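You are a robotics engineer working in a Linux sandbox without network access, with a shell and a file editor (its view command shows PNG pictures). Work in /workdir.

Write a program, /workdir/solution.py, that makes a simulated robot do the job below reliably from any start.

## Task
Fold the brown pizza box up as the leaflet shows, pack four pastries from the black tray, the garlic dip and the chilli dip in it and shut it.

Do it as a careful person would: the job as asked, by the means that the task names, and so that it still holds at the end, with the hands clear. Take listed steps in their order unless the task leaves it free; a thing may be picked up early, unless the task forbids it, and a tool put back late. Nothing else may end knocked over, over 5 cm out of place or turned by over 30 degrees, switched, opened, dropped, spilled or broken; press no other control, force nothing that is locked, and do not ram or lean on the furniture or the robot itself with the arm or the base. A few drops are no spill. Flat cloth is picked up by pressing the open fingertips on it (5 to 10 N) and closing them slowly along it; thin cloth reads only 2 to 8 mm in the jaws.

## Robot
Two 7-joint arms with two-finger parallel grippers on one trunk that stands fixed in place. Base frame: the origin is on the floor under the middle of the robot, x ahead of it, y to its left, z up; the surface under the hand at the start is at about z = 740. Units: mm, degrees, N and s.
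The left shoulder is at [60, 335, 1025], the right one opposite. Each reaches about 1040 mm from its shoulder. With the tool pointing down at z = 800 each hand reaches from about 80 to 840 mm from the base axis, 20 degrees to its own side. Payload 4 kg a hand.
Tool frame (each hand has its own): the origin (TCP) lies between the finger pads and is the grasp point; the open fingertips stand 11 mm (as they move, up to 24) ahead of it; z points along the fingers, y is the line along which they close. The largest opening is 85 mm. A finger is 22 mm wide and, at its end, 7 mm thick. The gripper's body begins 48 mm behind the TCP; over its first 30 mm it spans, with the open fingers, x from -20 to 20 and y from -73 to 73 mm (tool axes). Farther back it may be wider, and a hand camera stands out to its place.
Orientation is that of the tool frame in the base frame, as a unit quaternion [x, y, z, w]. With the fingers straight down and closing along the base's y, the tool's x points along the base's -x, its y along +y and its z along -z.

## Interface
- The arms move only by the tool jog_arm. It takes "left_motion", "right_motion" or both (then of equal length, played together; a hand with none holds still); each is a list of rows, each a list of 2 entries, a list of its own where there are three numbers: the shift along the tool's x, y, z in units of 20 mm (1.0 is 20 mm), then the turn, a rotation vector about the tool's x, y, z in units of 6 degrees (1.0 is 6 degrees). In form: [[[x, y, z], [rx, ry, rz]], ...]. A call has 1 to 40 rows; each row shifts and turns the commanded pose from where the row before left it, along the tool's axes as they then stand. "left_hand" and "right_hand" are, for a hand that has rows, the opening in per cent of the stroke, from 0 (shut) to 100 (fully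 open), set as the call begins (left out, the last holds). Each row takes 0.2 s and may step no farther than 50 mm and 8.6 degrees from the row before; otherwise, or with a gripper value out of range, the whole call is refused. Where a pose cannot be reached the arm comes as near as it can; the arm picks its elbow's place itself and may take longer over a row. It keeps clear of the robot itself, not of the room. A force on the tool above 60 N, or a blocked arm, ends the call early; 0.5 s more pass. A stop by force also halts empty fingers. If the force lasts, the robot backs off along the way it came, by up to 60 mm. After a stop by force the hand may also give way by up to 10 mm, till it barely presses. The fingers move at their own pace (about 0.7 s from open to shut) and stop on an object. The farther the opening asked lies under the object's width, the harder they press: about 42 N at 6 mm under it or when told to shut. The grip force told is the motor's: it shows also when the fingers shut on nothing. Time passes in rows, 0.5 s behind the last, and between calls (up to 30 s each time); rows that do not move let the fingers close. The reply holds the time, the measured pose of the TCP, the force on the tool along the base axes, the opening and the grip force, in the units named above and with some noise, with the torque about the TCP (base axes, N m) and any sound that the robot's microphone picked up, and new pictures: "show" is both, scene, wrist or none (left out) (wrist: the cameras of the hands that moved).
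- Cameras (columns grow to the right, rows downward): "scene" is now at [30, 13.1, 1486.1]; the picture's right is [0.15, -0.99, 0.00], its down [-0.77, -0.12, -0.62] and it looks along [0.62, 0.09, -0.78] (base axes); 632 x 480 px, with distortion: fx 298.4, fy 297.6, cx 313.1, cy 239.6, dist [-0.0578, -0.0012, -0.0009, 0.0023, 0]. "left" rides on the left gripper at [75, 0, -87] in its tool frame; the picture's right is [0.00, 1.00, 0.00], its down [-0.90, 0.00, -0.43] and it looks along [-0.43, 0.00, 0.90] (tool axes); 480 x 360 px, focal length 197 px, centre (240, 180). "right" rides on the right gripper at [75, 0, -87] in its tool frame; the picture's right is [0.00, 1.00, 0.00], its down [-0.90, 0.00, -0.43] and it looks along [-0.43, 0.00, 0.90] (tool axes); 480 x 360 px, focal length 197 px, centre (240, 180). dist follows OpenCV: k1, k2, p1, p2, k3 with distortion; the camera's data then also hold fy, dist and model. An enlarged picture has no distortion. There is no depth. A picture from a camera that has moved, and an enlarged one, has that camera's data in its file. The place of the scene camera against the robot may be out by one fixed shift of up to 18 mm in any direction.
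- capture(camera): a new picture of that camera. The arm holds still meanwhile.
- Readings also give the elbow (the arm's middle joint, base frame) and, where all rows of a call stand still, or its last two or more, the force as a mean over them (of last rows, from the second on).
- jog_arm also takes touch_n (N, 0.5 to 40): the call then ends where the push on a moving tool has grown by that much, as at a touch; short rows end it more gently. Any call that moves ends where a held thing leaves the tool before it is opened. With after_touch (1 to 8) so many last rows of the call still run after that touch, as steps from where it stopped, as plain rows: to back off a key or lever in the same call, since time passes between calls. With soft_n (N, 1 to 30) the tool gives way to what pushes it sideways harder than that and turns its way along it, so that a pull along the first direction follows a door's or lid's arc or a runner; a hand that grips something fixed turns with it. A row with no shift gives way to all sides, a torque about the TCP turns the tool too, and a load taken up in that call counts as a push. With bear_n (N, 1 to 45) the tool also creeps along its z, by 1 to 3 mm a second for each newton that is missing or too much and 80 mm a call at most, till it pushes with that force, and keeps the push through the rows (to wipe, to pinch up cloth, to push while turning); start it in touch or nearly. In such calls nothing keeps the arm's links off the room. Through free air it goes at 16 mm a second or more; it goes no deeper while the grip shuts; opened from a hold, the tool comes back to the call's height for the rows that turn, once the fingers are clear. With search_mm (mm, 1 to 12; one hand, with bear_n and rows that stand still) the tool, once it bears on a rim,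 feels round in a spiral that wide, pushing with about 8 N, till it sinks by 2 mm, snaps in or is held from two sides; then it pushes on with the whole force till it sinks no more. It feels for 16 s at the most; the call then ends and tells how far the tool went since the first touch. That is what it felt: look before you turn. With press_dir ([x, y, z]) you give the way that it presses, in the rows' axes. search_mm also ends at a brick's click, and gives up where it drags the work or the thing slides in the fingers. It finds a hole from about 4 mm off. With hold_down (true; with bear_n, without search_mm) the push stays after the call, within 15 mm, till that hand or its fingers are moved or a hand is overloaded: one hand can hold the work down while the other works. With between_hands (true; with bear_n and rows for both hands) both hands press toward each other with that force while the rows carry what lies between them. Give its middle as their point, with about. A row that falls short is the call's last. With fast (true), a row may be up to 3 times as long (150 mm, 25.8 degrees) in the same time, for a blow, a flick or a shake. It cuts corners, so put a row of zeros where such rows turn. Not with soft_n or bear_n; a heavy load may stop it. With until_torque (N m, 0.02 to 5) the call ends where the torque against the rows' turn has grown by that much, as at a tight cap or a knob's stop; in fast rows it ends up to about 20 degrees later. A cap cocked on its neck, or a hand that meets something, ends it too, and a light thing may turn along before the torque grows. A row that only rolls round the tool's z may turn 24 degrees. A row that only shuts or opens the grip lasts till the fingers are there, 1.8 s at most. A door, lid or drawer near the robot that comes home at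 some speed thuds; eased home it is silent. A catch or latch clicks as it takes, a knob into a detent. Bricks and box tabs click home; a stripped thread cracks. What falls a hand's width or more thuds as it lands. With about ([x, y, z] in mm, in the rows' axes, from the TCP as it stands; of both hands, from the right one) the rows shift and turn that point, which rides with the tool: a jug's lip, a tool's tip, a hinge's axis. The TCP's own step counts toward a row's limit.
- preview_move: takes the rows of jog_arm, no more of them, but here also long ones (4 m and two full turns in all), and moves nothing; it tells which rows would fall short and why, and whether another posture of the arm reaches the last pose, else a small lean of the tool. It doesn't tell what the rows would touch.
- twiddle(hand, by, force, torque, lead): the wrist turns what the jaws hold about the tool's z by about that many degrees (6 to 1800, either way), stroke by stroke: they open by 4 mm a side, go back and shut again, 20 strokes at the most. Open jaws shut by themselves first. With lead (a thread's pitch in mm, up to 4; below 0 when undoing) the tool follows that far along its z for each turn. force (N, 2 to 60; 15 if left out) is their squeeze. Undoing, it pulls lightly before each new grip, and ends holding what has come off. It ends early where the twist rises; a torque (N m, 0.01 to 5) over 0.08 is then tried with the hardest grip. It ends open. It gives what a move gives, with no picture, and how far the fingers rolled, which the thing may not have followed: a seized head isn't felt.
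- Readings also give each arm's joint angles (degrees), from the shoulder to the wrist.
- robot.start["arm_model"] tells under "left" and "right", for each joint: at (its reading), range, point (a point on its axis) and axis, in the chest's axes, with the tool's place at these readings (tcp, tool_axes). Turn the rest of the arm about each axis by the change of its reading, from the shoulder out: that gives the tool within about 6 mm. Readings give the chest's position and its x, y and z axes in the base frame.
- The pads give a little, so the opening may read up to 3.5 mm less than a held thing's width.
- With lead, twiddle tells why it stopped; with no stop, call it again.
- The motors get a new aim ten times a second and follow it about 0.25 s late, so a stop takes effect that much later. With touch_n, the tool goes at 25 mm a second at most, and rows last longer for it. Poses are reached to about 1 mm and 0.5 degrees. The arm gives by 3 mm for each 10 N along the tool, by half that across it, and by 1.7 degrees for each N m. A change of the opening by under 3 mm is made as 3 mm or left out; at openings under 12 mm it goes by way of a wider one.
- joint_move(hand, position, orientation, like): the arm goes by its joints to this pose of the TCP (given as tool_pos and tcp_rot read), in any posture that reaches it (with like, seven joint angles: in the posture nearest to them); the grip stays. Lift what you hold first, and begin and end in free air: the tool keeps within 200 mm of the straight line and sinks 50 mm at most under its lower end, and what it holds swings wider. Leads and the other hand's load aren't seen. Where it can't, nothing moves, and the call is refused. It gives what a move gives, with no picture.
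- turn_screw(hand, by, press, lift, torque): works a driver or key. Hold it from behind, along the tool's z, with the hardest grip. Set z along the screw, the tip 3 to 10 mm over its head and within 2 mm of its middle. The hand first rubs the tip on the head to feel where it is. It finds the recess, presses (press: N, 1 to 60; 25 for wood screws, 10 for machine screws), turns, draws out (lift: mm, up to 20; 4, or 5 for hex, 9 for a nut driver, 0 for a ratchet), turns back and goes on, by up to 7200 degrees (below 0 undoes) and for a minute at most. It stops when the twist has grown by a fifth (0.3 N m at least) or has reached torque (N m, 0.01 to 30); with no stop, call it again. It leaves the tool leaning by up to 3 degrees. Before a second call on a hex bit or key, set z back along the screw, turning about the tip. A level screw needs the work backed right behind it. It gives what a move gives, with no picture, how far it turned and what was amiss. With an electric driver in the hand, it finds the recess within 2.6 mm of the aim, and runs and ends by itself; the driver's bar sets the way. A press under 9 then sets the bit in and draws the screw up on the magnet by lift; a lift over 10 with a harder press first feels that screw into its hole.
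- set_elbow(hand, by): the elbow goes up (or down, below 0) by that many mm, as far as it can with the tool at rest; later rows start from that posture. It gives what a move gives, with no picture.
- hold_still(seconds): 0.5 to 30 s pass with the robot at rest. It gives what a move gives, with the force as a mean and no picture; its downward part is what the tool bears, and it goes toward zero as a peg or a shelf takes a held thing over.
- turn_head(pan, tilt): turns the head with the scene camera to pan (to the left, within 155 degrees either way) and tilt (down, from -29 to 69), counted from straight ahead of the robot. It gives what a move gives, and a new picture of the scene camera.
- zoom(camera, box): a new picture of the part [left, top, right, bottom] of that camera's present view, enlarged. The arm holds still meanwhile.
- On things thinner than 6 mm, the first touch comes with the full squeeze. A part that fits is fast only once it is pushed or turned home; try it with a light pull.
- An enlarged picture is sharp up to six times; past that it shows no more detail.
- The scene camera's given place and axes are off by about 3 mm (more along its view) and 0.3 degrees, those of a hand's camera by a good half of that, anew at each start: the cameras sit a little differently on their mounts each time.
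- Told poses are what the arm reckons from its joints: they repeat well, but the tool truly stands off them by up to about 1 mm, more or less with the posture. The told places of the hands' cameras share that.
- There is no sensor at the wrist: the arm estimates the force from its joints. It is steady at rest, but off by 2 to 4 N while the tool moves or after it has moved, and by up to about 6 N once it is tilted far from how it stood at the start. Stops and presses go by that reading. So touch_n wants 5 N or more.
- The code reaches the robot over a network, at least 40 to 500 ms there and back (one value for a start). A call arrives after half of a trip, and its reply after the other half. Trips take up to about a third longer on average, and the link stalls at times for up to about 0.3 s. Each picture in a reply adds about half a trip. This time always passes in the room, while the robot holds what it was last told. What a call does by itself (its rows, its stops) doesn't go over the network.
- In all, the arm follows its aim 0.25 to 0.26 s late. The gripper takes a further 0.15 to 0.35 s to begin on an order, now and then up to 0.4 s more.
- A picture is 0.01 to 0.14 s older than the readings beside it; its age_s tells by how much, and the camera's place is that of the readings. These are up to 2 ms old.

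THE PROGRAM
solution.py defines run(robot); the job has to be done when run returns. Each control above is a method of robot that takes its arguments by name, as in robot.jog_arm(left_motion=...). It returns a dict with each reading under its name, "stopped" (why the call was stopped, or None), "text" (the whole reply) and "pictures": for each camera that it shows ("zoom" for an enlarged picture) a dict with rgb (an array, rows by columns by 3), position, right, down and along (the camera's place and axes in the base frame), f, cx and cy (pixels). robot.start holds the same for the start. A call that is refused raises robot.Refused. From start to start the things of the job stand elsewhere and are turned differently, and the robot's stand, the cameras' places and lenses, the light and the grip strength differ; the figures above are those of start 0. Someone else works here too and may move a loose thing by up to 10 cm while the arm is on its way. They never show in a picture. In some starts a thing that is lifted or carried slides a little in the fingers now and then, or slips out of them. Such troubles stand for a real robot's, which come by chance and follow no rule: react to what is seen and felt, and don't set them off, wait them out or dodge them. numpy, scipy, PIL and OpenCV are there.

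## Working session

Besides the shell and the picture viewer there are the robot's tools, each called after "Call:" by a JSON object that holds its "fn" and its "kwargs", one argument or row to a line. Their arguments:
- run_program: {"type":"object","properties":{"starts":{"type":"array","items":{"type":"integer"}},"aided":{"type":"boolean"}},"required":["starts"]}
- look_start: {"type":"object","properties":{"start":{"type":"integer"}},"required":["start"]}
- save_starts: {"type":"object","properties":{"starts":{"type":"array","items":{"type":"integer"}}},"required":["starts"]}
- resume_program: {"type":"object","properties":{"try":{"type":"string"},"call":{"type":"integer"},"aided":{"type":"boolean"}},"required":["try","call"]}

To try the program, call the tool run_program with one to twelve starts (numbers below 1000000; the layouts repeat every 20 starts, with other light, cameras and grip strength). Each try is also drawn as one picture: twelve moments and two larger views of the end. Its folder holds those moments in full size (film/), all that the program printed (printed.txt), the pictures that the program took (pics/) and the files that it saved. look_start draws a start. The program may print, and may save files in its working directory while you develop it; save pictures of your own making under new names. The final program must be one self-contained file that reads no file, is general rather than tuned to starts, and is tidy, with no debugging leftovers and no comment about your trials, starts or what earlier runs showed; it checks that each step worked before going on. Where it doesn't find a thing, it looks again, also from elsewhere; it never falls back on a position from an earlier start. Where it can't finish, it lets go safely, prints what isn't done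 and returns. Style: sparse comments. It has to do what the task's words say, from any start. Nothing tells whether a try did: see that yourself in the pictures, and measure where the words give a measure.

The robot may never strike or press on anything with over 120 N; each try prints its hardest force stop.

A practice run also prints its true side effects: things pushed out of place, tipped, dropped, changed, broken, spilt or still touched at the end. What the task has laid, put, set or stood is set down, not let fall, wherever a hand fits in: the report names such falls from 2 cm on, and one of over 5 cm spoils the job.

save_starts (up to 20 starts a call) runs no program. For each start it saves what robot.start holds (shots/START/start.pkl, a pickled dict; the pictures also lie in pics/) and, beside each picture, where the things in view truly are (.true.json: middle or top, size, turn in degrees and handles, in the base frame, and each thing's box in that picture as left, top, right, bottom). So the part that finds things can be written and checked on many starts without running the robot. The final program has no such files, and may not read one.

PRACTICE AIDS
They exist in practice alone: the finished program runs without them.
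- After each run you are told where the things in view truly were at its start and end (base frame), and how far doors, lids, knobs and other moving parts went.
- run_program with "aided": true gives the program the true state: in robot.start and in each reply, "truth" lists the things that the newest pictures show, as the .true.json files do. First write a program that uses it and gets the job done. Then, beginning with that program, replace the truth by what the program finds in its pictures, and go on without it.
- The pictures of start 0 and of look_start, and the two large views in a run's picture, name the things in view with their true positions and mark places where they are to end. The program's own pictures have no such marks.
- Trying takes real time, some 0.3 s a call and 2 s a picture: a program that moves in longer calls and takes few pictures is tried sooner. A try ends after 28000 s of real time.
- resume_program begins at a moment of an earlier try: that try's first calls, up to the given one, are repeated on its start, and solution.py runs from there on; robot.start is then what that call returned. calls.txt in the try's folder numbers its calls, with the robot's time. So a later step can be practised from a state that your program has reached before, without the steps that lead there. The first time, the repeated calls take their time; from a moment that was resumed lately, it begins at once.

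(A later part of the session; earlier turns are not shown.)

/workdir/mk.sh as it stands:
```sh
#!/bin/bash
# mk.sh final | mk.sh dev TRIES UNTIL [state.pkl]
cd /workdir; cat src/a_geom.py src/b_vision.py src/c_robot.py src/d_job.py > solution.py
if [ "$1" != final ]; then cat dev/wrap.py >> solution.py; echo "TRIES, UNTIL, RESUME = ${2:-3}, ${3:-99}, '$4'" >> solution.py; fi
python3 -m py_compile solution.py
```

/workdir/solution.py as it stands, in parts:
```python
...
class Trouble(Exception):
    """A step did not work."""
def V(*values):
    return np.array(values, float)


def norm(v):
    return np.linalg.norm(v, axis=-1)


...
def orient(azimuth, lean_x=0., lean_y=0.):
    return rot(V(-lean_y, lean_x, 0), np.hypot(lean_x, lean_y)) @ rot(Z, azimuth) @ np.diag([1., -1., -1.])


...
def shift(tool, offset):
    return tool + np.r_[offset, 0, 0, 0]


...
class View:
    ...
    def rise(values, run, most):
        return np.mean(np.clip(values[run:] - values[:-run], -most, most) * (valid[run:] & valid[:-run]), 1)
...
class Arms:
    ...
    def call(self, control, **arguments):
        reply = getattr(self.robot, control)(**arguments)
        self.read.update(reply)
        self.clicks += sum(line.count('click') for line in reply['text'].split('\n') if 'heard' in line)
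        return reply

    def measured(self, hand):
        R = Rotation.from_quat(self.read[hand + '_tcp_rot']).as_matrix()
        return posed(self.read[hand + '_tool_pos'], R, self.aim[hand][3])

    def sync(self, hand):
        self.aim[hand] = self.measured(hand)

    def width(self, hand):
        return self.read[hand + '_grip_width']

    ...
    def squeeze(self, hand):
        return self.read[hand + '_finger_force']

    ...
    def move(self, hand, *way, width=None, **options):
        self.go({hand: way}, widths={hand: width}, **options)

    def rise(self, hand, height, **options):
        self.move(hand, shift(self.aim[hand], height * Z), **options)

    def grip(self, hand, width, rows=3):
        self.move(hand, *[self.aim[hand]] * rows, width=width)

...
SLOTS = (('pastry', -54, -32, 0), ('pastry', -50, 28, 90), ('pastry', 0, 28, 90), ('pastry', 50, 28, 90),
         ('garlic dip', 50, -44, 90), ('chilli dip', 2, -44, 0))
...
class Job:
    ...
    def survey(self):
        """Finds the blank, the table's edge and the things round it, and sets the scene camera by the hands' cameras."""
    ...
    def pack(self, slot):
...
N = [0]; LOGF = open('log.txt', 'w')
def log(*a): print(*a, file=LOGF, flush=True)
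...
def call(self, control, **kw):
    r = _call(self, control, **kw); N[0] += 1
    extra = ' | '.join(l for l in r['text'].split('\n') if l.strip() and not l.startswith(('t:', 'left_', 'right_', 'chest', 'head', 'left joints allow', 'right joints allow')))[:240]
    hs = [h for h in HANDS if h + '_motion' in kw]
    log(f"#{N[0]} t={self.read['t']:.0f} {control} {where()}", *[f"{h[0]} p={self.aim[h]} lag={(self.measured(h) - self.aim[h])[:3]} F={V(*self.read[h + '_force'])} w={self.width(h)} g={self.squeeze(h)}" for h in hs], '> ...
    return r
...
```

```bash
cd /workdir && for s in 221 224; do echo == $s; grep -n "nothing is between" -B8 -A6 runs/071_start$s/log.txt | cut -c1-220 | head -40; tail -5 runs/071_start$s/printed.txt | cut -c1-300; done; ls runs/071_start221
```

```text
== 221
332-   EST Rs=90 Ls=90 Rfe=90 Lfe=90 Rbe=84 Lbe=84 fw=90 wt=88 iw=92 bw=35 flap=57 Rw=94 Lw=99 clicks 2 edge 249.0
333-=== 14 pack a pastry from call 272
334-#273 t=610 zoom pack:1563>looks:1383>look_from_afar:1374>scene:795 
335-#274 t=614 jog_arm pack:1568>take:1506>travel:1402 l p=[428.3 332.1 826.1  69.7   0.    0. ] lag=[ 0.1  0.6 -0.2] F=[-0.6 -0.2  0.9] w=54.1 g=0.2 
336-#275 t=616 jog_arm pack:1568>take:1518>grip_lightly:1436 l p=[433.5 349.  821.1  69.9   0.    0. ] lag=[0.6 0.  0.1] F=[-1.2  0.9  1.6] w=54.1 g=0.0 
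337-#276 t=618 jog_arm pack:1568>take:1518>grip_lightly:1437 l p=[433.5 349.  776.1  69.9   0.    0. ] lag=[ 0.   0.3 -0.3] F=[0.3 0.2 0.5] w=54.1 g=0.0 
338-#277 t=619 jog_arm pack:1568>take:1518>grip_lightly:1438 l p=[433.5 349.  776.1  69.9   0.    0. ] lag=[ 0.   0.3 -0.4] F=[-0.2  1.3  1.7] w=31.4 g=0.0 >> stopped in row 3 (left hand): the held thing left the tool; t
339-#278 t=620 jog_arm pack:1568>take:1518>grip_lightly:1438 l p=[433.5 349.  776.1  69.9   0.    0. ] lag=[ 0.   0.3 -0.4] F=[-0.3  1.3  1.6] w=31.4 g=0.0 
340:TROUBLE nothing is between the fingers ['pack:1568', 'take:1518', 'grip_lightly:1441']
341-   EST Rs=90 Ls=90 Rfe=90 Lfe=90 Rbe=84 Lbe=84 fw=90 wt=88 iw=92 bw=35 flap=57 Rw=94 Lw=99 clicks 2 edge 249.0
342-#279 t=622 hold_still  
343-#280 t=623 jog_arm  l p=[433.5 349.  776.1  69.9   0.    0. ] lag=[ 0.   0.3 -0.4] F=[-0.3  1.4  1.7] w=39.9 g=0.0 
344-#281 t=625 jog_arm  l p=[433.5 349.  821.1  69.9   0.    0. ] lag=[0.2 0.4 0.3] F=[-0.3 -0.2 -1.2] w=39.9 g=0.1 
345-#282 t=626 jog_arm  l p=[433.5 349.  900.   69.9   0.    0. ] lag=[-0.2  0.5  0. ] F=[ 0.1  0.1 -0.5] w=39.9 g=0.1 
346-#283 t=628 jog_arm pack:1561>aside:808 l p=[442.6 169.8 957.   69.9   0.   10. ] lag=[ 0.6  0.4 -0.2] F=[0.1 0.3 0.5] w=39.9 g=0.0 r p=[ 446.6 -440.2  957.    90.     0.   -10. ] lag=[0.4 0.4 0.3] F=[-0.6  1.4  0.5] 
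347-#284 t=628 zoom pack:1562>locate:1686>locate:851>scene:795 
348-   LOC [444.2 -39.9],0.4 moved=1 score=0.92 err=[-0.8  1.1],0.4 tilt=0 Rfe=90 Lfe=90 fw=90 wt=86 iw=94 flap=57
349-#285 t=634 jog_arm pack:1563>looks:1382>look_from_above:1369>travel:1402 l p=[433.5 349.  890.    0.    0.    0. ] lag=[ 0.1 -0.5  0. ] F=[ 0.4  0.6 -0.7] w=85.1 g=0.0 
350-#286 t=639 jog_arm pack:1568>take:1506>travel:1402 l p=[430.8 334.9 826.1  71.6   0.    0. ] lag=[ 0.4 -0.2  0.3] F=[-0.2  0.9  2.2] w=54.5 g=0.0 
351-#287 t=641 jog_arm pack:1568>take:1518>grip_lightly:1436 l p=[432.5 350.  821.1  72.2   0.    0. ] lag=[ 0.4 -0.4  0. ] F=[ 0.1 -0.6  0.6] w=54.5 g=0.0 
352-#288 t=644 jog_arm pack:1568>take:1518>grip_lightly:1437 l p=[432.5 350.  776.1  72.2   0.    0. ] lag=[ 0.2 -0.4  0.5] F=[0.1 0.8 0.1] w=54.5 g=0.0 
353-#289 t=645 jog_arm pack:1568>take:1518>grip_lightly:1438 l p=[432.5 350.  776.1  72.2   0.    0. ] lag=[ 0.2 -0.3  0.4] F=[-0.4  0.3  0.3] w=30.4 g=0.2 
354:TROUBLE nothing is between the fingers ['pack:1568', 'take:1518', 'grip_lightly:1441']
355-   EST Rs=90 Ls=90 Rfe=90 Lfe=90 Rbe=84 Lbe=84 fw=90 wt=88 iw=92 bw=35 flap=57 Rw=94 Lw=99 clicks 2 edge 249.0
356-#290 t=646 hold_still  
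357-#291 t=647 jog_arm  l p=[432.5 350.  776.1  72.2   0.    0. ] lag=[ 0.2 -0.3  0.4] F=[-0.3  0.2  0.5] w=30.4 g=0.9 
358-#292 t=649 jog_arm  l p=[432.5 350.  776.1  72.2   0.    0. ] lag=[ 0.2 -0.4  0.4] F=[-0.2  0.1  0.5] w=38.3 g=0.0 
359-#293 t=650 jog_arm  l p=[432.5 350.  821.1  72.2   0.    0. ] lag=[ 0.3 -0.5  0.3] F=[ 1.7 -0.1 -0.8] w=38.3 g=0.0 
360-#294 t=651 jog_arm  l p=[432.5 350.  900.   72.2   0.    0. ] lag=[ 0.6 -0.1  1.4] F=[-0.7 -0.5 -0.9] w=38.3 g=0.0 
TROUBLE #278 nothing is between the fingers ['pack:1568', 'take:1518', 'grip_lightly:1441']
TROUBLE #289 nothing is between the fingers ['pack:1568', 'take:1518', 'grip_lightly:1441']
DONE 829.4
== 224
343-   EST Rs=90 Ls=90 Rfe=90 Lfe=90 Rbe=86 Lbe=88 fw=90 wt=88 iw=92 bw=38 flap=57 Rw=94 Lw=97 clicks 2 edge 250.0
344-=== 13 pack a pastry from call 281
345-#282 t=680 zoom pack:1563>looks:1383>look_from_afar:1374>scene:795 
346-#283 t=685 jog_arm pack:1568>take:1506>travel:1402 l p=[396.9 425.  821.1 -12.8   0.    0. ] lag=[ 1.1 -0.4 -1.5] F=[ 2.3 -2.5  3.5] w=54.2 g=0.0 
347-#284 t=687 jog_arm pack:1568>take:1518>grip_lightly:1436 l p=[415.5 418.  816.1 -12.    0.    0. ] lag=[ 1.4 -0.7 -1.8] F=[ 0.3 -2.6  0.3] w=54.2 g=0.2 
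348-#285 t=688 jog_arm pack:1568>take:1518>grip_lightly:1437 l p=[415.5 418.  771.1 -12.    0.    0. ] lag=[ 0.8 -0.4 -1.7] F=[ 2.  -1.2  2. ] w=54.2 g=0.1 
349-#286 t=691 jog_arm pack:1568>take:1518>grip_lightly:1438 l p=[415.5 418.  771.1 -12.    0.    0. ] lag=[ 0.5 -0.4 -2. ] F=[ 2.  -1.1  1.8] w=31.1 g=0.8 >> stopped in row 3 (left hand): the held thing left the tool; t
350-#287 t=692 jog_arm pack:1568>take:1518>grip_lightly:1438 l p=[415.5 418.  771.1 -12.    0.    0. ] lag=[-0.1 -0.3  0.2] F=[0.7 0.7 1. ] w=31.1 g=0.7 
351:TROUBLE nothing is between the fingers ['pack:1568', 'take:1518', 'grip_lightly:1441']
352-   EST Rs=90 Ls=90 Rfe=90 Lfe=90 Rbe=86 Lbe=88 fw=90 wt=88 iw=92 bw=38 flap=57 Rw=94 Lw=97 clicks 2 edge 250.0
353-#288 t=693 hold_still  
354-#289 t=694 jog_arm  l p=[415.5 418.  771.1 -12.    0.    0. ] lag=[-0.1 -0.3  0.2] F=[0.7 0.6 1.1] w=31.1 g=0.6 
355-#290 t=695 jog_arm  l p=[415.5 418.  771.1 -12.    0.    0. ] lag=[-0.1 -0.3  0.2] F=[0.8 0.8 1.3] w=38.8 g=0.0 
356-#291 t=697 jog_arm  l p=[415.5 418.  816.1 -12.    0.    0. ] lag=[0.3 0.1 0.6] F=[ 0.8 -0.8 -0.4] w=38.8 g=0.1 
357-#292 t=698 jog_arm  l p=[415.5 418.  900.  -12.    0.    0. ] lag=[ 0.  -0.1  1.2] F=[ 1.5 -0.3 -0.3] w=38.8 g=0.0 
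--
380-#311 t=738 joint_move pack:1563>looks:1384>park:799 
381-#312 t=745 joint_move pack:1563>looks:1384>park:799 
382-#313 t=745 zoom pack:1563>looks:1385>look_from_afar:1374>scene:795 
383-#314 t=751 jog_arm pack:1568>take:1506>travel:1402 l p=[412.1 491.7 821.1 -15.    0.    0. ] lag=[-0.3 -0.5 -0.7] F=[2.9 1.  1.8] w=53.5 g=0.1 
384-#315 t=753 jog_arm pack:1568>take:1518>grip_lightly:1436 l p=[430.5 485.  816.1 -14.5   0.    0. ] lag=[-0.2 -0.3 -0.4] F=[ 3.4 -0.7  3.3] w=53.5 g=0.1 
385-#316 t=754 jog_arm pack:1568>take:1518>grip_lightly:1437 l p=[430.5 485.  771.1 -14.5   0.    0. ] lag=[-0.6 -0.6 -1.3] F=[ 4.2 -0.1  1.8] w=53.5 g=0.2 
386-#317 t=757 jog_arm pack:1568>take:1518>grip_lightly:1438 l p=[430.5 485.  771.1 -14.5   0.    0. ] lag=[-0.3  0.1 -0.3] F=[ 2.9 -1.8  1.9] w=31.1 g=0.8 >> stopped in row 3 (left hand): the held thing left the tool; t
387-#318 t=758 jog_arm pack:1568>take:1518>grip_lightly:1438 l p=[430.5 485.  771.1 -14.5   0.    0. ] lag=[-0.3  0.1 -0.4] F=[ 2.8 -1.9  1.9] w=31.1 g=0.7 
388:TROUBLE nothing is between the fingers ['pack:1568', 'take:1518', 'grip_lightly:1441']
389-   EST Rs=90 Ls=90 Rfe=90 Lfe=90 Rbe=86 Lbe=88 fw=90 wt=88 iw=92 bw=38 flap=57 Rw=94 Lw=97 clicks 2 edge 250.0
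390-#319 t=759 hold_still  
391-#320 t=760 jog_arm  l p=[430.5 485.  771.1 -14.5   0.    0. ] lag=[-0.3  0.1 -0.4] F=[ 2.8 -1.9  1.9] w=31.1 g=1.0 
392-#321 t=762 jog_arm  l p=[430.5 485.  771.1 -14.5   0.    0. ] lag=[-0.3  0.1 -0.3] F=[ 2.8 -1.9  2.2] w=39.2 g=0.0 
393-#322 t=763 jog_arm  l p=[430.5 485.  816.1 -14.5   0.    0. ] lag=[-0.2  0.   0.6] F=[ 2.4  0.8 -0.3] w=39.2 g=0.0 
394-#323 t=764 jog_arm  l p=[430.5 485.  900.  -14.5   0.    0. ] lag=[-0.5  0.   0.4] F=[ 1.4 -0.1  0.2] w=39.2 g=0.1 
TROUBLE #119 the front wall has not taken its creases ['front_wall:1176', 'raise_front:1168']
TROUBLE #287 nothing is between the fingers ['pack:1568', 'take:1518', 'grip_lightly:1441']
TROUBLE #318 nothing is between the fingers ['pack:1568', 'take:1518', 'grip_lightly:1441']
DONE 965.8
calls.txt
film
film.png
log.txt
pics
printed.txt
solution.py
state0.pkl
state1.pkl
state10.pkl
state11.pkl
state12.pkl
state13.pkl
state14.pkl
state15.pkl
state16.pkl
state17.pkl
state18.pkl
state2.pkl
state3.pkl
state4.pkl
state5.pkl
state6.pkl
state7.pkl
state8.pkl
state9.pkl
```

```bash
cd /workdir && cat dev/q4.py; echo ------; cat dev/q3.py | head -40; echo; cat shots/0/pics/*scene*.true.json 2>/dev/null | head -c 1500; ls shots | head
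```

```text
def run(robot):
    job = Job(robot); job.survey(); arms = job.arms
    used, plan = [], [(27.5,), (26,), (27.5,), (28.5,)]
    outside = job.outside
    job.outside = lambda *a: [t for t in outside(*a) if all(norm(t[:2] - u[:2]) > 25 for u in used)]
    def probe(hand, tool, opening, width):
        used.append(tool); seq = plan.pop(0)
        arms.move(hand, shift(tool, 45 * Z), width=opening)
        arms.move(hand, shift(tool, 30 * Z), tool, step=10)
        across, out = orient(*tool[3:])[:, 1], []
        for k in range(20):
            at = shift(tool, across * (1.2, 0, -1.2, 0)[k % 4])
            arms.move(hand, at, width=width + 14)
            t0 = arms.read['t']; arms.grip(hand, seq[0], 1)
            s = f"{arms.width(hand):.1f}/{arms.squeeze(hand):.0f}" + ('!' if arms.read['t'] - t0 > 2 else '')
            for _ in range(1):
                arms.wait(.5); s += f",{arms.width(hand):.1f}/{arms.squeeze(hand):.0f}"
            arms.grip(hand, width + 14, 1)
            out.append(s)
        log('SERIES', seq, f'{tool[2]:.0f}', *out)
        arms.rise(hand, 80)
        raise Trouble('done')
    job.grip_lightly = probe
    for k in range(4):
        with contextlib.suppress(Trouble):
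            job.pack(SLOTS[k])
------

def run(robot):
    job = Job(robot); job.survey(); arms = job.arms
    used = []
    outside = job.outside
    job.outside = lambda *a: [t for t in outside(*a) if all(norm(t[:2] - u[:2]) > 25 for u in used)]
    def probe(hand, tool, opening, width):
        used.append(tool)
        arms.move(hand, shift(tool, 45 * Z), width=opening)
        arms.move(hand, shift(tool, 30 * Z), tool, step=10)
        other, across = HANDS[hand == 'left'], orient(*tool[3:])[:, 1]
        for k in range(12):
            at = shift(tool, across * (1.2, 0, -1.2, 0)[k % 4])
            arms.move(hand, at, width=66)
            arms.go({hand: [at], other: [shift(arms.aim[other], (20 if k % 2 else -20) * Z)]}, widths={hand: 33})
            first = f"{arms.width(hand):.1f}/{arms.squeeze(hand):.0f}"
            t0 = arms.read['t']
            ims = [robot.zoom(camera=hand, box=[160, 170, 320, 290])['pictures']['zoom']['rgb'] for _ in range(14)]
            arms.wait(.5)
            log('SERIES', len(used), k, first, f"{arms.width(hand):.1f}/{arms.squeeze(hand):.0f}", arms.read['t'] - t0)
            np.save(f'grip{len(used)}_{k:02d}.npy', np.array(ims))
        arms.grip(hand, 54, 1)
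        arms.rise(hand, 80)
        raise Trouble('done')
    job.grip_lightly = probe
    for k in range(2):
        with contextlib.suppress(Trouble):
            job.pack(SLOTS[0])

{"time_s": 0.0, "things": [{"name": "brown pizza box", "centre": [574.0, 121.0, 741.0], "size": [203.0, 163.0, 3.0], "yaw": 174.0, "tilt": 0, "foot_top_z": [740.0, 743.0], "box": [274, 217, 342, 279]}, {"name": "pastry", "centre": [723.0, 478.0, 755.0], "size": [66.0, 36.0, 23.0], "yaw": 80.0, "tilt": 0, "foot_top_z": [744.0, 767.0], "box": [207, 192, 226, 204]}, {"name": "brown pizza box inside", "top": [573.0, 119.0, 743.0], "size": [176.0, 126.0], "yaw": 174.0}, {"name": "pastry", "centre": [587.0, 491.0, 755.0], "size": [66.0, 36.0, 23.0], "yaw": 86.0, "tilt": 0, "foot_top_z": [744.0, 767.0], "box": [187, 220, 208, 232]}, {"name": "pastry", "centre": [655.0, 485.0, 755.0], "size": [66.0, 36.0, 23.0], "yaw": 83.0, "tilt": 0, "foot_top_z": [744.0, 767.0], "box": [197, 206, 217, 217]}, {"name": "pastry", "centre": [519.0, 498.0, 755.0], "size": [66.0, 36.0, 23.0], "yaw": 89.0, "tilt": 0, "foot_top_z": [744.0, 767.0], "box": [177, 236, 198, 248]}, {"name": "garlic dip", "centre": [555.0, -332.0, 756.0], "size": [44.0, 44.0, 25.0], "yaw": 104.0, "tilt": 0, "foot_top_z": [744.0, 769.0], "box": [455, 259, 473, 275]}, {"name": "chilli dip", "centre": [642.0, -311.0, 756.0], "size": [44.0, 44.0, 25.0], "yaw": 104.0, "tilt": 0, "foot_top_z": [744.0, 769.0], "box": [445, 235, 461, 250]}, {"name": "black tray", "centre": [621.0, 488.0, 745.0], "size": [130.0, 300.0, 11.0], "yaw": 85.0, "tilt": 0, "foot_top_z": [740.0, 751.0], "box": [164, 187, 238, 260]}, {"name": "brown pizza box ri0
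1
10
11
12
13
14
15
16
17
```

```bash
cd /workdir && cat > dev/q5.py <<'E'

def run(robot):
    job = Job(robot); job.survey(); arms = job.arms
    used, plan = [], list(PLAN)
    outside = job.outside
    job.outside = lambda *a: [t for t in outside(*a) if all(norm(t[:2] - u[:2]) > 25 for u in used)]
    def near(hand):
        m = arms.measured(hand)
        return min((t for t in arms.read['truth'] if t['name'] == 'pastry'), key=lambda t: norm(V(*t['centre'][:2]) - m[:2]))
    def probe(hand, kind, tool, opening, width):
        used.append(tool); cmd = plan.pop(0)
        arms.move(hand, shift(tool, 45 * Z), width=opening)
        arms.move(hand, shift(tool, 30 * Z), tool, step=10)
        across, out = orient(*tool[3:])[:, 1], []
        for k in range(REPS):
            at = shift(tool, across * (1.2, 0, -1.2, 0)[k % 4])
            arms.move(hand, at, width=54)
            n0 = N[0]
            if cmd == 'tw':
                if k > 2: break
                r = arms.call('twiddle', hand=hand, by=(-8, -30, 8)[k], force=3, lead=-1); arms.sync(hand); at = arms.aim[hand]
                log('TW', r['text']); n0 += 0
            else:
                arms.grip(hand, cmd)
            s = f"{arms.width(hand):.1f}/{arms.squeeze(hand):.1f}"
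            arms.move(hand, shift(at, 33 * Z), shift(at, 33 * Z + 25 * across), shift(at, 33 * Z), step=12)
            t = near(hand)
            s += f">{arms.width(hand):.1f}/{arms.squeeze(hand):.1f}h{t['centre'][2] - 755:.0f}" + (f"t{t['tilt']}" if t['tilt'] > 3 else '') + ('' if t['size'][1] == 36 else f"s{t['size'][1]}")
            arms.move(hand, shift(at, 3 * Z), at, step=12)
            s += '!' * (N[0] - n0 > 3)
            arms.grip(hand, 54, 1)
            out.append(s)
        log('SERIES', cmd, f'{tool[2]:.0f}', *out)
        arms.rise(hand, 80)
        raise Trouble('done')
    job.grip_lightly = probe
    for k in range(4):
        job.lost = None
        with contextlib.suppress(Trouble):
            job.pack(SLOTS[k])
E
./mk.sh dev 1 99 && cat dev/q5.py >> solution.py && echo "PLAN, REPS = [34.5, 34, 33.6, 'tw'], 20" >> solution.py
```

```text
(no output)
```

Call:
{"fn": "run_program", "kwargs": {
  "starts": [224,221,102],
  "aided": true
}}

```text
start 224: the program ran to its end; ended at 599 s after 358 calls; force stops 0; side effects: pz roll3 broken; picture: runs/075_start224/film.png
truly, at the start (base frame, mm): brown pizza box middle [380.0, 108.0, 741.0], turned 177.0 degrees; pastry middle [428.0, 487.0, 755.0], turned 165.0 degrees; brown pizza box inside top [380.0, 106.0, 743.0], turned 177.0 degrees; pastry middle [443.0, 554.0, 755.0], turned 162.0 degrees; pastry middle [413.0, 421.0, 755.0], turned 168.0 degrees; pastry middle [398.0, 355.0, 755.0], turned 171.0 degrees; garlic dip middle [468.0, -324.0, 756.0], turned -17.0 degrees; chilli dip middle [442.0, -410.0, 756.0], turned -17.0 degrees; brown pizza box back wall middle [375.0, 0.0, 741.0], turned to -0.0 degrees (shut 90.0, open 0.0); brown pizza box lid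 middle [370.0, -102.0, 741.0], turned to 0.0 degrees (shut 90.0, open 0.0); brown pizza box left back ear middle [502.0, -5.0, 741.0], turned to 0.0 degrees (shut 90.0, open 0.0); brown pizza box right back ear middle [248.0, 7.0, 741.0], turned to 0.0 degrees (shut 90.0, open 0.0); brown pizza box left lid wing middle [486.0, -110.0, 741.0], turned to 0.0 degrees (shut 90.0, open 0.0); brown pizza box right lid wing middle [253.0, -99.0, 741.0], turned to 0.0 degrees (shut 90.0, open 0.0); brown pizza box lid flap middle [366.0, -199.0, 741.0], turned to 0.0 degrees (shut 90.0, open 0.0); black tray middle [421.0, 454.0, 745.0], turned 167.0 degrees
truly, at the end (base frame, mm): brown pizza box middle [380.0, 108.0, 741.0], turned 177.0 degrees; pastry middle [398.0, 350.0, 755.0], turned 170.0 degrees; brown pizza box inside top [380.0, 106.0, 743.0], turned 177.0 degrees; pastry middle [400.0, 410.0, 755.0], turned 169.0 degrees; pastry middle [426.0, 486.0, 755.0], turned 165.0 degrees; pastry middle [447.0, 552.0, 755.0], turned 154.0 degrees; garlic dip middle [468.0, -324.0, 756.0], turned -17.0 degrees; chilli dip middle [442.0, -410.0, 756.0], turned -17.0 degrees; black tray middle [421.0, 454.0, 745.0], turned 167.0 degrees; brown pizza box inner wall middle [387.0, 272.0, 741.0], turned to -0.0 degrees (shut 90.0, open 0.0); brown pizza box wall top middle [386.0, 244.0, 741.0], turned to -0.0 degrees (shut 90.0, open 0.0); brown pizza box front wall middle [385.0, 215.0, 741.0], turned to -0.0 degrees (shut 90.0, open 0.0); brown pizza box left front ear middle [511.0, 209.0, 741.0], turned to -0.0 degrees (shut 90.0, open 0.0); white tray middle [455.0, -367.0, 745.0], turned -17.0 degrees; brown pizza box right front ear middle [258.0, 221.0, 741.0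], turned to -0.0 degrees (shut 90.0, open 0.0)
truly, parts that move: brown pizza box back wall turns from 90 (shut) to 0 (open) degrees: -0 at the start, -0 to -0 on the way, -0 at the end; brown pizza box lid turns from 90 (shut) to 0 (open) degrees: 0 at the start, 0 to 0 on the way, 0 at the end; brown pizza box left back ear turns from 90 (shut) to 0 (open) degrees: 0 at the start, 0 to 0 on the way, 0 at the end; brown pizza box right back ear turns from 90 (shut) to 0 (open) degrees: 0 at the start, 0 to 0 on the way, 0 at the end; brown pizza box left lid wing turns from 90 (shut) to 0 (open) degrees: 0 at the start, 0 to 0 on the way, 0 at the end; brown pizza box right lid wing turns from 90 (shut) to 0 (open) degrees: 0 at the start, 0 to 0 on the way, 0 at the end; brown pizza box lid flap turns from 90 (shut) to 0 (open) degrees: 0 at the start, 0 to 0 on the way, 0 at the end; brown pizza box left side turns from 90 (shut) to 0 (open) degrees: 0 at the start, 0 to 0 on the way, 0 at the end

start 221: the program ran to its end; ended at 561 s after 351 calls; force stops 0; side effects: pz roll3 broken; picture: runs/075_start221/film.png
truly, at the start (base frame, mm): brown pizza box middle [455.0, -43.0, 741.0], turned -179.0 degrees; pastry middle [435.0, 349.0, 755.0], turned -111.0 degrees; brown pizza box inside top [455.0, -45.0, 743.0], turned -179.0 degrees; pastry middle [631.0, 293.0, 755.0], turned -102.0 degrees; pastry middle [566.0, 312.0, 755.0], turned -105.0 degrees; pastry middle [500.0, 330.0, 755.0], turned -108.0 degrees; garlic dip middle [498.0, -479.0, 756.0], turned 131.0 degrees; chilli dip middle [566.0, -419.0, 756.0], turned 131.0 degrees; brown pizza box back wall middle [457.0, -151.0, 741.0], turned to -0.0 degrees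 (shut 90.0, open 0.0); brown pizza box left back ear middle [583.0, -149.0, 741.0], turned to 0.0 degrees (shut 90.0, open 0.0); brown pizza box lid middle [458.0, -253.0, 741.0], turned to 0.0 degrees (shut 90.0, open 0.0); brown pizza box left lid wing middle [574.0, -255.0, 741.0], turned to 0.0 degrees (shut 90.0, open 0.0); box leaflet middle [742.0, -75.0, 873.0], turned -84.0 degrees; brown pizza box inner wall middle [454.0, 121.0, 741.0], turned to -0.0 degrees (shut 90.0, open 0.0); black tray middle [533.0, 321.0, 745.0], turned -106.0 degrees; brown pizza box left side middle [583.0, -42.0, 741.0], turned to 0.0 degrees (shut 90.0, open 0.0)
truly, at the end (base frame, mm): brown pizza box middle [455.0, -43.0, 741.0], turned -179.0 degrees; pastry middle [564.0, 313.0, 755.0], turned -105.0 degrees; brown pizza box inside top [455.0, -45.0, 743.0], turned -179.0 degrees; pastry middle [500.0, 330.0, 755.0], turned -107.0 degrees; pastry middle [630.0, 295.0, 755.0], turned -102.0 degrees; pastry middle [433.0, 351.0, 755.0], turned -118.0 degrees; garlic dip middle [498.0, -479.0, 756.0], turned 131.0 degrees; chilli dip middle [566.0, -419.0, 756.0], turned 131.0 degrees; black tray middle [533.0, 321.0, 745.0], turned -106.0 degrees; white tray middle [532.0, -449.0, 745.0], turned 131.0 degrees; brown pizza box lid flap middle [459.0, -350.0, 741.0], turned to 0.0 degrees (shut 90.0, open 0.0); brown pizza box inner wall middle [454.0, 121.0, 741.0], turned to -0.0 degrees (shut 90.0, open 0.0); brown pizza box lid middle [458.0, -253.0, 741.0], turned to 0.0 degrees (shut 90.0, open 0.0); brown pizza box wall top middle [454.0, 93.0, 741.0], turned to -0.0 degrees (shut 90.0, open 0.0); brown pizza box right lid wing middle [341.0, -257.0, 741.0], turned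 to 0.0 degrees (shut 90.0, open 0.0); brown pizza box left lid wing middle [574.0, -255.0, 741.0], turned to 0.0 degrees (shut 90.0, open 0.0)
truly, parts that move: brown pizza box back wall turns from 90 (shut) to 0 (open) degrees: -0 at the start, -0 to -0 on the way, -0 at the end; brown pizza box left back ear turns from 90 (shut) to 0 (open) degrees: 0 at the start, 0 to 0 on the way, 0 at the end; brown pizza box lid turns from 90 (shut) to 0 (open) degrees: 0 at the start, 0 to 0 on the way, 0 at the end; brown pizza box left lid wing turns from 90 (shut) to 0 (open) degrees: 0 at the start, 0 to 0 on the way, 0 at the end; brown pizza box inner wall turns from 90 (shut) to 0 (open) degrees: -0 at the start, -0 to -0 on the way, -0 at the end; brown pizza box left side turns from 90 (shut) to 0 (open) degrees: 0 at the start, 0 to 0 on the way, 0 at the end; brown pizza box lid flap turns from 90 (shut) to 0 (open) degrees: 0 at the start, 0 to 0 on the way, 0 at the end; brown pizza box right back ear turns from 90 (shut) to 0 (open) degrees: 0 at the start, 0 to 0 on the way, 0 at the end

start 102: the program ran to its end; ended at 630 s after 354 calls; force stops 0; side effects: pz roll0 broken; picture: runs/075_start102/film.png
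truly, at the start (base frame, mm): brown pizza box middle [448.0, -27.0, 741.0], turned -180.0 degrees; pastry middle [636.0, 313.0, 755.0], turned -76.0 degrees; brown pizza box inside top [448.0, -28.0, 743.0], turned -180.0 degrees; pastry middle [569.0, 300.0, 755.0], turned -79.0 degrees; pastry middle [502.0, 288.0, 755.0], turned -82.0 degrees; pastry middle [435.0, 276.0, 755.0], turned -85.0 degrees; garlic dip middle [561.0, -423.0, 756.0], turned 97.0 degrees; chilli dip middle [650.0, -411.0, 756.0], turned 97.0 degrees; black tray middle [535.0, 294.0, 745.0], turned -80.0 degrees; brown pizza box left back ear middle [576.0, -133.0, 741.0], turned to 0.0 degrees (shut 90.0, open 0.0); brown pizza box back wall middle [449.0, -134.0, 741.0], turned to -0.0 degrees (shut 90.0, open 0.0); brown pizza box left lid wing middle [566.0, -239.0, 741.0], turned to 0.0 degrees (shut 90.0, open 0.0); brown pizza box lid middle [449.0, -236.0, 741.0], turned to 0.0 degrees (shut 90.0, open 0.0); brown pizza box inner wall middle [448.0, 138.0, 741.0], turned to -0.0 degrees (shut 90.0, open 0.0); brown pizza box left side middle [576.0, -26.0, 741.0], turned to 0.0 degrees (shut 90.0, open 0.0); brown pizza box left front ear middle [575.0, 81.0, 741.0], turned to -0.0 degrees (shut 90.0, open 0.0)
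truly, at the end (base frame, mm): brown pizza box middle [448.0, -27.0, 741.0], turned -180.0 degrees; pastry middle [434.0, 276.0, 755.0], turned -84.0 degrees; brown pizza box inside top [448.0, -28.0, 743.0], turned -180.0 degrees; pastry middle [500.0, 290.0, 755.0], turned -80.0 degrees; pastry middle [569.0, 301.0, 755.0], turned -79.0 degrees; pastry middle [632.0, 309.0, 755.0], turned -83.0 degrees; garlic dip middle [561.0, -423.0, 756.0], turned 97.0 degrees; chilli dip middle [650.0, -411.0, 756.0], turned 97.0 degrees; black tray middle [535.0, 294.0, 745.0], turned -80.0 degrees; brown pizza box left front ear middle [575.0, 81.0, 741.0], turned to -0.0 degrees (shut 90.0, open 0.0); brown pizza box inner wall middle [448.0, 138.0, 741.0], turned to -0.0 degrees (shut 90.0, open 0.0); brown pizza box wall top middle [448.0, 109.0, 741.0], turned to -0.0 degrees (shut 90.0, open 0.0); brown pizza box front wall middle [448.0, 81.0, 741.0], turned to -0.0 degrees (shut 90.0, open 0.0); brown pizza box left side middle [576.0, -26.0, 741.0], turned to 0.0 degrees (shut 90.0, open 0.0); brown pizza box right front ear middle [321.0, 80.0, 741.0], turned to -0.0 degrees (shut 90.0, open 0.0); brown pizza box lid flap middle [449.0, -333.0, 741.0], turned to 0.0 degrees (shut 90.0, open 0.0)
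truly, parts that move: brown pizza box left back ear turns from 90 (shut) to 0 (open) degrees: 0 at the start, 0 to 0 on the way, 0 at the end; brown pizza box back wall turns from 90 (shut) to 0 (open) degrees: -0 at the start, -0 to -0 on the way, -0 at the end; brown pizza box left lid wing turns from 90 (shut) to 0 (open) degrees: 0 at the start, 0 to 0 on the way, 0 at the end; brown pizza box lid turns from 90 (shut) to 0 (open) degrees: 0 at the start, 0 to 0 on the way, 0 at the end; brown pizza box inner wall turns from 90 (shut) to 0 (open) degrees: -0 at the start, -0 to -0 on the way, -0 at the end; brown pizza box left side turns from 90 (shut) to 0 (open) degrees: 0 at the start, 0 to 0 on the way, 0 at the end; brown pizza box left front ear turns from 90 (shut) to 0 (open) degrees: -0 at the start, -0 to -0 on the way, -0 at the end; brown pizza box lid flap turns from 90 (shut) to 0 (open) degrees: 0 at the start, 0 to 0 on the way, 0 at the end
```

```bash
cd /workdir && cat > dev/ser2.py <<'E'
import glob,re,sys,shutil
for d in sorted(glob.glob(f'/workdir/runs/{sys.argv[1]}_*')):
    print('==',d[14:]); shutil.rmtree(d+'/pics',ignore_errors=True)
    for l in open(d+'/log.txt'):
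        if l.startswith('SERIES'):
            out=[];prev=None
            for t in l.strip()[7:].split():
                v=[float(x) for x in re.findall(r'-?[\d.]+',t)]
                same=prev is not None and len(v)==len(prev) and len(v)>2 and '!' not in t and all(abs(a-c)<1.1 for a,c in zip(v[:4],prev)) and abs(v[-1]-prev[-1])<4
                if same: out[-1]+='.'
                else: out.append(t); prev=v
            print('  ',' '.join(out)[:330])
E
python3 dev/ser2.py 075; grep -h "^TW" -A0 runs/075_start224/log.txt | cut -c1-300; grep twiddle runs/075_start224/log.txt | cut -c1-400
```

```text
== 075_start102
   34.5 776 34.3/0.5>34.3/1.2h33. 33.1/1.4>33.1/2.2h33 35.1/0.5>35.1/1.2h33............. 33.1/1.6>33.1/1.7h33 35.1/0.7>35.1/0.5h33.
   34 771 33.1/1.6>33.1/2.0h34 34.3/0.6>33.9/0.9h33. 32.8/1.8>32.8/2.1h33 33.9/1.2>33.9/0.8h33. 32.8/2.2>32.8/1.5h33. 33.9/1.4>33.9/1.1h34. 34.3/0.3>34.3/0.8h32!.. 34.3/0.1>34.3/0.1h0.... 33.9/0.4>33.5/0.3h34.
   33.6 771 32.4/2.7>32.4/2.1h33 33.5/1.1>33.5/1.4h34. 33.1/2.2>33.1/1.8h33........ 33.9/0.7>33.9/0.5h34 32.8/1.8>32.8/1.2h33 33.9/1.4>33.9/1.5h33 32.8/2.2>32.8/1.8h33 33.9/1.1>33.9/0.9h33 32.8/2.3>32.8/2.2h33 33.9/1.2>33.9/1.6h34.
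   tw 771 19.5/0.0>19.5/0.0h0..
== 075_start221
   34.5 771 34.6/0.1>34.6/0.1h33.. 33.3/1.7>33.3/1.7h33 35.3/0.2>35.3/0.2h33.... 34.6/1.4>34.6/0.7h34.. 35.3/0.1>35.3/1.0h34.......
   34 771 34.0/1.4>34.0/0.7h33. 32.7/1.3>32.7/2.0h33 34.0/1.0>34.0/0.9h33. 34.3/0.6>34.3/0.1h35!..............
   33.6 771 32.7/2.1>32.7/2.1h34 34.0/1.2>34.0/1.0h33 32.7/2.1>32.3/1.6h33 34.0/1.7>34.0/1.3h33.. 34.3/0.5>34.3/0.2h34!........ 33.7/1.0>33.7/1.6h34. 34.0/0.3>34.0/0.2h34..
   tw 776 20.1/0.0>20.1/0.0h0..
== 075_start224
   34.5 776 34.6/0.2>34.6/1.0h34. 33.6/1.5>33.6/1.9h33 34.6/0.6>34.6/0.4h33. 33.6/1.7>33.6/1.5h34.. 34.6/0.5>34.6/1.0h33 33.2/1.3>33.2/1.9h33 34.6/1.0>34.6/1.2h33. 33.2/2.3>33.2/1.5h33 34.6/1.0>34.6/0.7h33. 33.2/1.7>33.2/1.4h33 34.6/0.6>34.6/0.6h33...
   34 771 34.6/0.2>34.6/0.6h34!...................
   33.6 771 33.2/1.8>33.2/1.9h33 33.9/0.8>33.9/1.4h34! 34.3/0.4>34.3/0.1h33! 33.6/0.3>33.6/1.3h34. 32.9/2.3>32.9/1.9h34 33.9/0.5>33.9/0.5h33 34.3/0.6>34.3/0.5h34!.. 32.9/1.3>32.9/2.2h33 33.9/0.9>33.9/0.8h34... 34.3/0.1>34.3/0.6h33! 33.6/1.4>33.6/0.8h34...
   tw 771 26.2/0.0>26.2/0.0h0 24.8/0.0>24.8/0.0h0.
TW t: 567.7
--
TW t: 579.8
--
TW t: 591.3
#343 t=568 twiddle pack:1579>take:1529 >> fingers rolled: -8.0 | strokes: 1
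#348 t=580 twiddle pack:1579>take:1529 >> fingers rolled: -30.0 | strokes: 1
#353 t=591 twiddle pack:1579>take:1529 >> fingers rolled: 8.0 | strokes: 1
```

```bash
cd /workdir; sed -n 1,45p src/b_vision.py; grep -n "^def \|^class \|^[A-Z_]* = " src/b_vision.py; sed -n '/^SHAPES\|^UPRIGHT/,$p' src/b_vision.py | head -150; grep -n '!' runs/075_start224/log.txt | head -0; grep -h "left the tool" runs/075_start*/log.txt | cut -c1-60,150-290 | head -12
```

```text
class View:
    """A picture without distortion, and maps of its sharp edges in twelve directions."""

    def __init__(self, picture, fix=None):
        self.rgb, self.f, self.middle = picture['rgb'], picture['f'], V(picture['cx'], picture['cy'])
        self.eye, self.axes = V(*picture['position']), V(picture['right'], picture['down'], picture['along'])
        self.maps = {}
        if fix is not None:
            self.correct(fix)

    def correct(self, fix):
        self.eye, self.axes = fix[0] @ self.eye + fix[1], self.axes @ fix[0].T

    def project(self, points):
        seen = (points - self.eye) @ self.axes.T
        return self.middle + self.f * seen[..., :2] / seen[..., 2:]

    def sample(self, picture, grid):
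        uv = self.project(grid).astype(np.float32)
        return cv2.remap(picture, uv[..., 0], uv[..., 1], cv2.INTER_LINEAR).astype(np.float32)

    def plan(self, xs, ys, z=TABLE):
        """The picture laid on a level plane (rows along x, columns along y), and where it is valid."""
        grid = np.stack(np.broadcast_arrays(xs[:, None], ys, z), -1)
        uv = self.project(grid)
        return self.sample(self.rgb, grid), ((uv >= 0) & (uv <= V(*self.rgb.shape[1::-1]) - 1)).all(-1)

    def light(self):
        return np.log(self.rgb[..., 0].astype(np.float32) + 25)

    def edges(self, slack):
        if 0 not in self.maps:
            light, maps = np.log(self.rgb.astype(np.float32) + 25), []
            v, u = np.mgrid[-7:8, -7:8]
            for angle in range(0, 180, 15):
                along, across = u * cos(angle) + v * sin(angle), v * cos(angle) - u * sin(angle)
                kernel = across * np.exp(-(across / .8) ** 2 / 2 - (along / 3) ** 2 / 2)
                slope = cv2.filter2D(light, -1, (kernel / (kernel * across).sum()).astype(np.float32))
                slope = np.sqrt(cv2.transform(slope * slope, np.ones((1, 3))))
                usual = cv2.GaussianBlur(slope, (0, 0), 3.5)
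                maps.append((slope - usual) / (usual + .008))
            self.maps[0] = np.pad(maps, ((0, 0), (1, 1), (1, 1)))
3:class View:
65:def lines(angles, eye, names):
92:def search(view, box, angles, names, reach, turns, step):
106:def refine(view, box, angles, names, depth=False):
120:def fit(view, box, angles, names, reach, turn, depth=False):
127:def family(name):
131:def match(view, box, angles, names):
137:def crest(view, box, angles, names):
150:def gauge(view, box, angles, ranges, names, score=match):
156:def table_edge(view):
172:class Room:
198:def gap(points, things):
208:def peaks(score, least, apart):
217:def striped(view, thing):
229:def find_pastries(view, xs, ys):
257:def find_dips(view, xs, ys, channel):
271:def solid(length, width, squareness, levels):
279:def silhouettes(kind, turn, lie, eye, step):
298:def colours(kind, picture):
309:def find_lying(kind, view, xs, ys):
331:def golden(view, thing):
343:def find(kind, view, xs, ys, fallen=False):
UPRIGHT, ON_SIDE, UPSIDE_DOWN = range(3)


def gap(points, things):
    """The least distance from these points to any of these things."""
    least = np.inf
    for kind, thing in things:
        core, radius = ((23, 8), 10) if kind == 'pastry' else ((0, 0), 22)
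        beyond = abs((points - thing[:2]) @ rot(Z, thing[2])[:2, :2]) - core
        least = min(least, norm(np.maximum(beyond, 0)).min() - radius)
    return least


def peaks(score, least, apart):
    found, score = [], score.copy()
    while score.max() > least and len(found) < 14:
        i, j = np.unravel_index(score.argmax(), score.shape)
        found.append((i, j))
        cv2.circle(score, (int(j), int(i)), apart, -1, -1)
    return found


def striped(view, thing):
    """Whether three dark stripes, no redder than the crust between them, lie across this place."""
    slant, across = np.meshgrid(span(25.3, 2.1), span(9, 3), indexing='ij')
    grid = np.stack([slant - .45 * across, across, 0 * across], -1) @ rot(Z, thing[2]).T + V(*thing[:2], TABLE + 25)
    profile = view.sample(view.rgb, grid).mean(1) + 1
    red, yellowness = profile[:, 0], profile[:, 1] / profile[:, 0]
    dark = [k + red[k:k + 3].argmin() for k in (3, 11, 19)]
    contrast = np.log((np.minimum(red[:-1:8], red[8::8]) + 20) / (red[dark] + 20))
    tint = yellowness[dark] - np.minimum(np.maximum(yellowness[:-1:8], yellowness[8::8]), .8)
    return contrast.min() > .1 and contrast.mean() > .25 and tint.min() > -.085


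def find_pastries(view, xs, ys):
    """The upright pastries, known by their three slanted stripes."""
    step = xs[1] - xs[0]
    picture, valid = view.plan(xs, ys, TABLE + 25)
    light = np.log(picture[..., 0] + 20)
    golden = (picture[..., 0] - picture[..., 2]) / (picture.sum(2) + 30)
    x, y = np.meshgrid(span(32, step), span(32, step), indexing='ij')
    turns, scores = np.arange(0, 180, 7.5), []
    for turn in turns:
        along, across = x * cos(turn) + y * sin(turn), y * cos(turn) - x * sin(turn)
        slant = along + .45 * across
        top = np.float32((abs(slant) < 25) & (abs(along) < 27) & (abs(across) < 12.5))
        top /= top.sum()
        stripes = np.exp(-(wrap(slant, 16.8) / 2.2) ** 2 / 2)
        stripes = (top * stripes).sum() - stripes
        stripes = np.float32(top * stripes / np.sqrt((top * stripes ** 2).sum()))
        spread = cv2.filter2D(light ** 2, -1, top) - cv2.filter2D(light, -1, top) ** 2
        scores.append(cv2.filter2D(light, -1, stripes) / np.sqrt(abs(spread) + .006))
    scores, found = np.array(scores), []
    for i, j in peaks(scores.max(0) * valid * (cv2.GaussianBlur(golden, (0, 0), 6 / step) > .1), .5, int(30 / step)):
        k = scores[:, i, j].argmax()
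        before, best, after = scores[[k - 1, k, (k + 1) % len(turns)], i, j]
        thing = V(xs[i], ys[j], turns[k] + 3.75 * (after - before) / (2 * best - before - after + 1e-6), UPRIGHT)
        if striped(view, thing) and gap(thing[None, :2], [('pastry', other) for other in found]) > 13:
            found.append(thing)
    return found


def find_dips(view, xs, ys, channel):
    """The round lids of this pure colour; their print and glare are filled in."""
    step = xs[1] - xs[0]
    picture, valid = view.plan(xs, ys, TABLE + 28)
    ratio = picture[..., channel] / (np.delete(picture, channel, 2).max(2) + 12)
    coloured, lid = np.uint8(valid & (ratio > (1.8, 1.1)[channel])), np.zeros(valid.shape, np.float32)
    for outline in cv2.findContours(coloured, cv2.RETR_EXTERNAL, cv2.CHAIN_APPROX_SIMPLE)[0]:
        cv2.fillConvexPoly(lid, cv2.convexHull(outline), 1)
    radius = np.hypot(*np.meshgrid(span(30, step), span(30, step)))
    disc = np.float32(np.clip((22.5 - radius) / 2, -1, 1) * (radius < 29))
    score = cv2.filter2D(lid, -1, disc / disc[disc > 0].sum())
    return [V(xs[i], ys[j], 0, UPRIGHT) for i, j in peaks(score, .45, int(35 / step))]


def solid(length, width, squareness, levels):
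    """Points round a body whose rounded outline is scaled at each level."""
    turns = np.arange(0, 360, 15)
    outline = np.c_[cos(turns), sin(turns)]
    outline *= V(length, width) / 2 / np.linalg.norm(outline, squareness, axis=1)[:, None]
    return np.vstack([np.c_[scale * outline, 0 * turns + z] for z, scale in levels])


def silhouettes(kind, turn, lie, eye, step):
    """Masks of a pastry, or of a dip's lid and tub, as seen from `eye` on a level plane 15 mm over the table."""
    if kind == 'pastry':
        parts, roll = [solid(66, 36, 4, ((-11.5, .93), (-5, 1), (4, .97), (11.5, .65)))], 90 * lie
    else:
        parts, roll = [solid(44, 44, 2, ((8, 1), (12.5, 1))), solid(44, 44, 2, ((-12.5, .8), (8, .94)))], (0, 79, 180)[lie]
    R, half, masks = rot(Z, turn) @ rot(X, roll), int(50 / step), []
    level = 15 + (np.vstack(parts) @ R[2]).min()
    for part in parts:
        part = part @ R.T - level * Z
        seen = eye[:2] + (part[:, :2] - eye[:2]) * eye[2] / (eye[2] - part[:, 2:])
        hull = cv2.convexHull(np.int32((seen[:, ::-1] / step + half) * 16))
        masks.append(cv2.fillConvexPoly(np.zeros((2 * half + 1,) * 2, np.uint8), hull, 1, shift=4))
    if kind != 'pastry':
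        hidden = int(R[:, 2] @ eye > 0)
        masks[hidden] &= 1 - masks[1 - hidden]
    return masks


def colours(kind, picture):
    """Maps of a pastry's crust, or of a dip's lid and its white tub."""
    logs = np.log(picture + 20)
    if kind == 'pastry':
        return [np.clip(logs[..., 0] - logs[..., 2], .3, 1.3)]
    channel = int(kind == 'garlic dip')
    pure = logs[..., channel] - np.delete(logs, channel, 2).max(2)
    white = np.clip(1.5 - 5 * np.ptp(logs, axis=2), 0, 1) * np.clip((picture[..., 2] - 70) / 50, 0, 1)
    return [np.clip((pure - (.3, -.03)[channel]) / (.4, .2)[channel], 0, 1), white / 2]


def find_lying(kind, view, xs, ys):
    """Things that lie any way up, known by their outlines."""
    step, eye = xs[1] - xs[0], view.eye - V(xs.mean(), ys.mean(), TABLE + 15)
    picture, valid = view.plan(xs, ys, TABLE + 15)
    valid = cv2.erode(np.uint8(valid), np.ones((int(40 / step),) * 2))
    maps, turns, scores = colours(kind, picture), np.arange(0, 360, 7.5), []
    flat = [(turn, UPSIDE_DOWN) for turn in turns[:24]] if kind == 'pastry' else [(0, UPRIGHT), (0, UPSIDE_DOWN)]
    poses = flat + [(turn, ON_SIDE) for turn in turns]
    for turn, lie in poses:
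        masks = silhouettes(kind, turn, lie, eye, step)
        window = np.float32(cv2.distanceTransform(1 - np.max(masks, 0), cv2.DIST_L2, 3) * step < 7)
        count, product, spread, size = window.sum(), 0, 0, 0
        for colour, mask, weight in zip(maps, masks, (1, .5)):
            kernel = np.float32(weight * window * (mask - mask.sum() / count))
            product += cv2.filter2D(colour, -1, kernel)
            spread += cv2.filter2D(colour ** 2, -1, window) - cv2.filter2D(colour, -1, window) ** 2 / count
            size += (kernel ** 2).sum()
        scores.append(product / np.sqrt(size * (spread + .004 * count)))
    scores = np.array(scores)
    return [V(xs[i], ys[j], *poses[scores[:, i, j].argmax()]) for i, j in peaks(scores.max(0) * valid, .58, int(33 / step))]


def golden(view, thing):
    """Whether a bright, yellow patch at this place is warmer than what lies round it and ends where a pastry would."""
    along, across = np.meshgrid(V(-44, -40, -26, -8, 8, 26, 40, 44), span(10, 5), indexing='ij')
    grid = np.stack([along, across, 0 * along], -1) @ rot(Z, thing[2]).T + V(*thing[:2], TABLE + 15)
    logs = np.log(view.sample(view.rgb, grid).mean(1) + 20)
    inside, ends = logs[2:6].mean(0), V(logs[:2].mean(0), logs[6:].mean(0))
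    around = np.log(view.plan(thing[0] + span(70, 5), thing[1] + span(70, 5))[0].reshape(-1, 3) + 20)
    warmth, lit = inside[0] - inside[2], around[around[:, 0] > min(inside[0], around[:, 0].max()) - .5]
    return (norm(inside - ends).min() > .14 and inside[0] > np.percentile(around[:, 0], 75) - .45
            and warmth > np.median(lit[:, 0] - lit[:, 2]) + .11 and inside[1] - inside[2] > .62 * warmth)


def find(kind, view, xs, ys, fallen=False):
    """The upright things of this kind in the picture and, if one may have fallen, the others too."""
#174 t=307 jog_arm pack:1579>take:1529 l p=[499.8 288.8 771.ow 3 (left hand): the held thing left the tool; the commanded pose is now the measured one
#149 t=245 jog_arm pack:1579>take:1529 l p=[499.5 330.5 771.ow 3 (left hand): the held thing left the tool; the commanded pose is now the measured one
#260 t=413 jog_arm pack:1579>take:1529 l p=[628.8 294.2 771.ow 3 (left hand): the held thing left the tool; the commanded pose is now the measured one
#124 t=220 jog_arm pack:1579>take:1529 l p=[402.3 408.3 771.ow 3 (left hand): the held thing left the tool; the commanded pose is now the measured one
#239 t=401 jog_arm pack:1579>take:1529 l p=[430.  485.  771.ow 3 (left hand): the held thing left the tool; the commanded pose is now the measured one
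#245 t=410 jog_arm pack:1579>take:1529 l p=[430.3 486.2 771.ow 3 (left hand): the held thing left the tool; the commanded pose is now the measured one
#271 t=451 jog_arm pack:1579>take:1529 l p=[430.  485.  771.3 (left hand): the held thing left the tool; the commanded pose is now the measured one
#312 t=515 jog_arm pack:1579>take:1529 l p=[430.  485.  771.ow 3 (left hand): the held thing left the tool; the commanded pose is now the measured one
```

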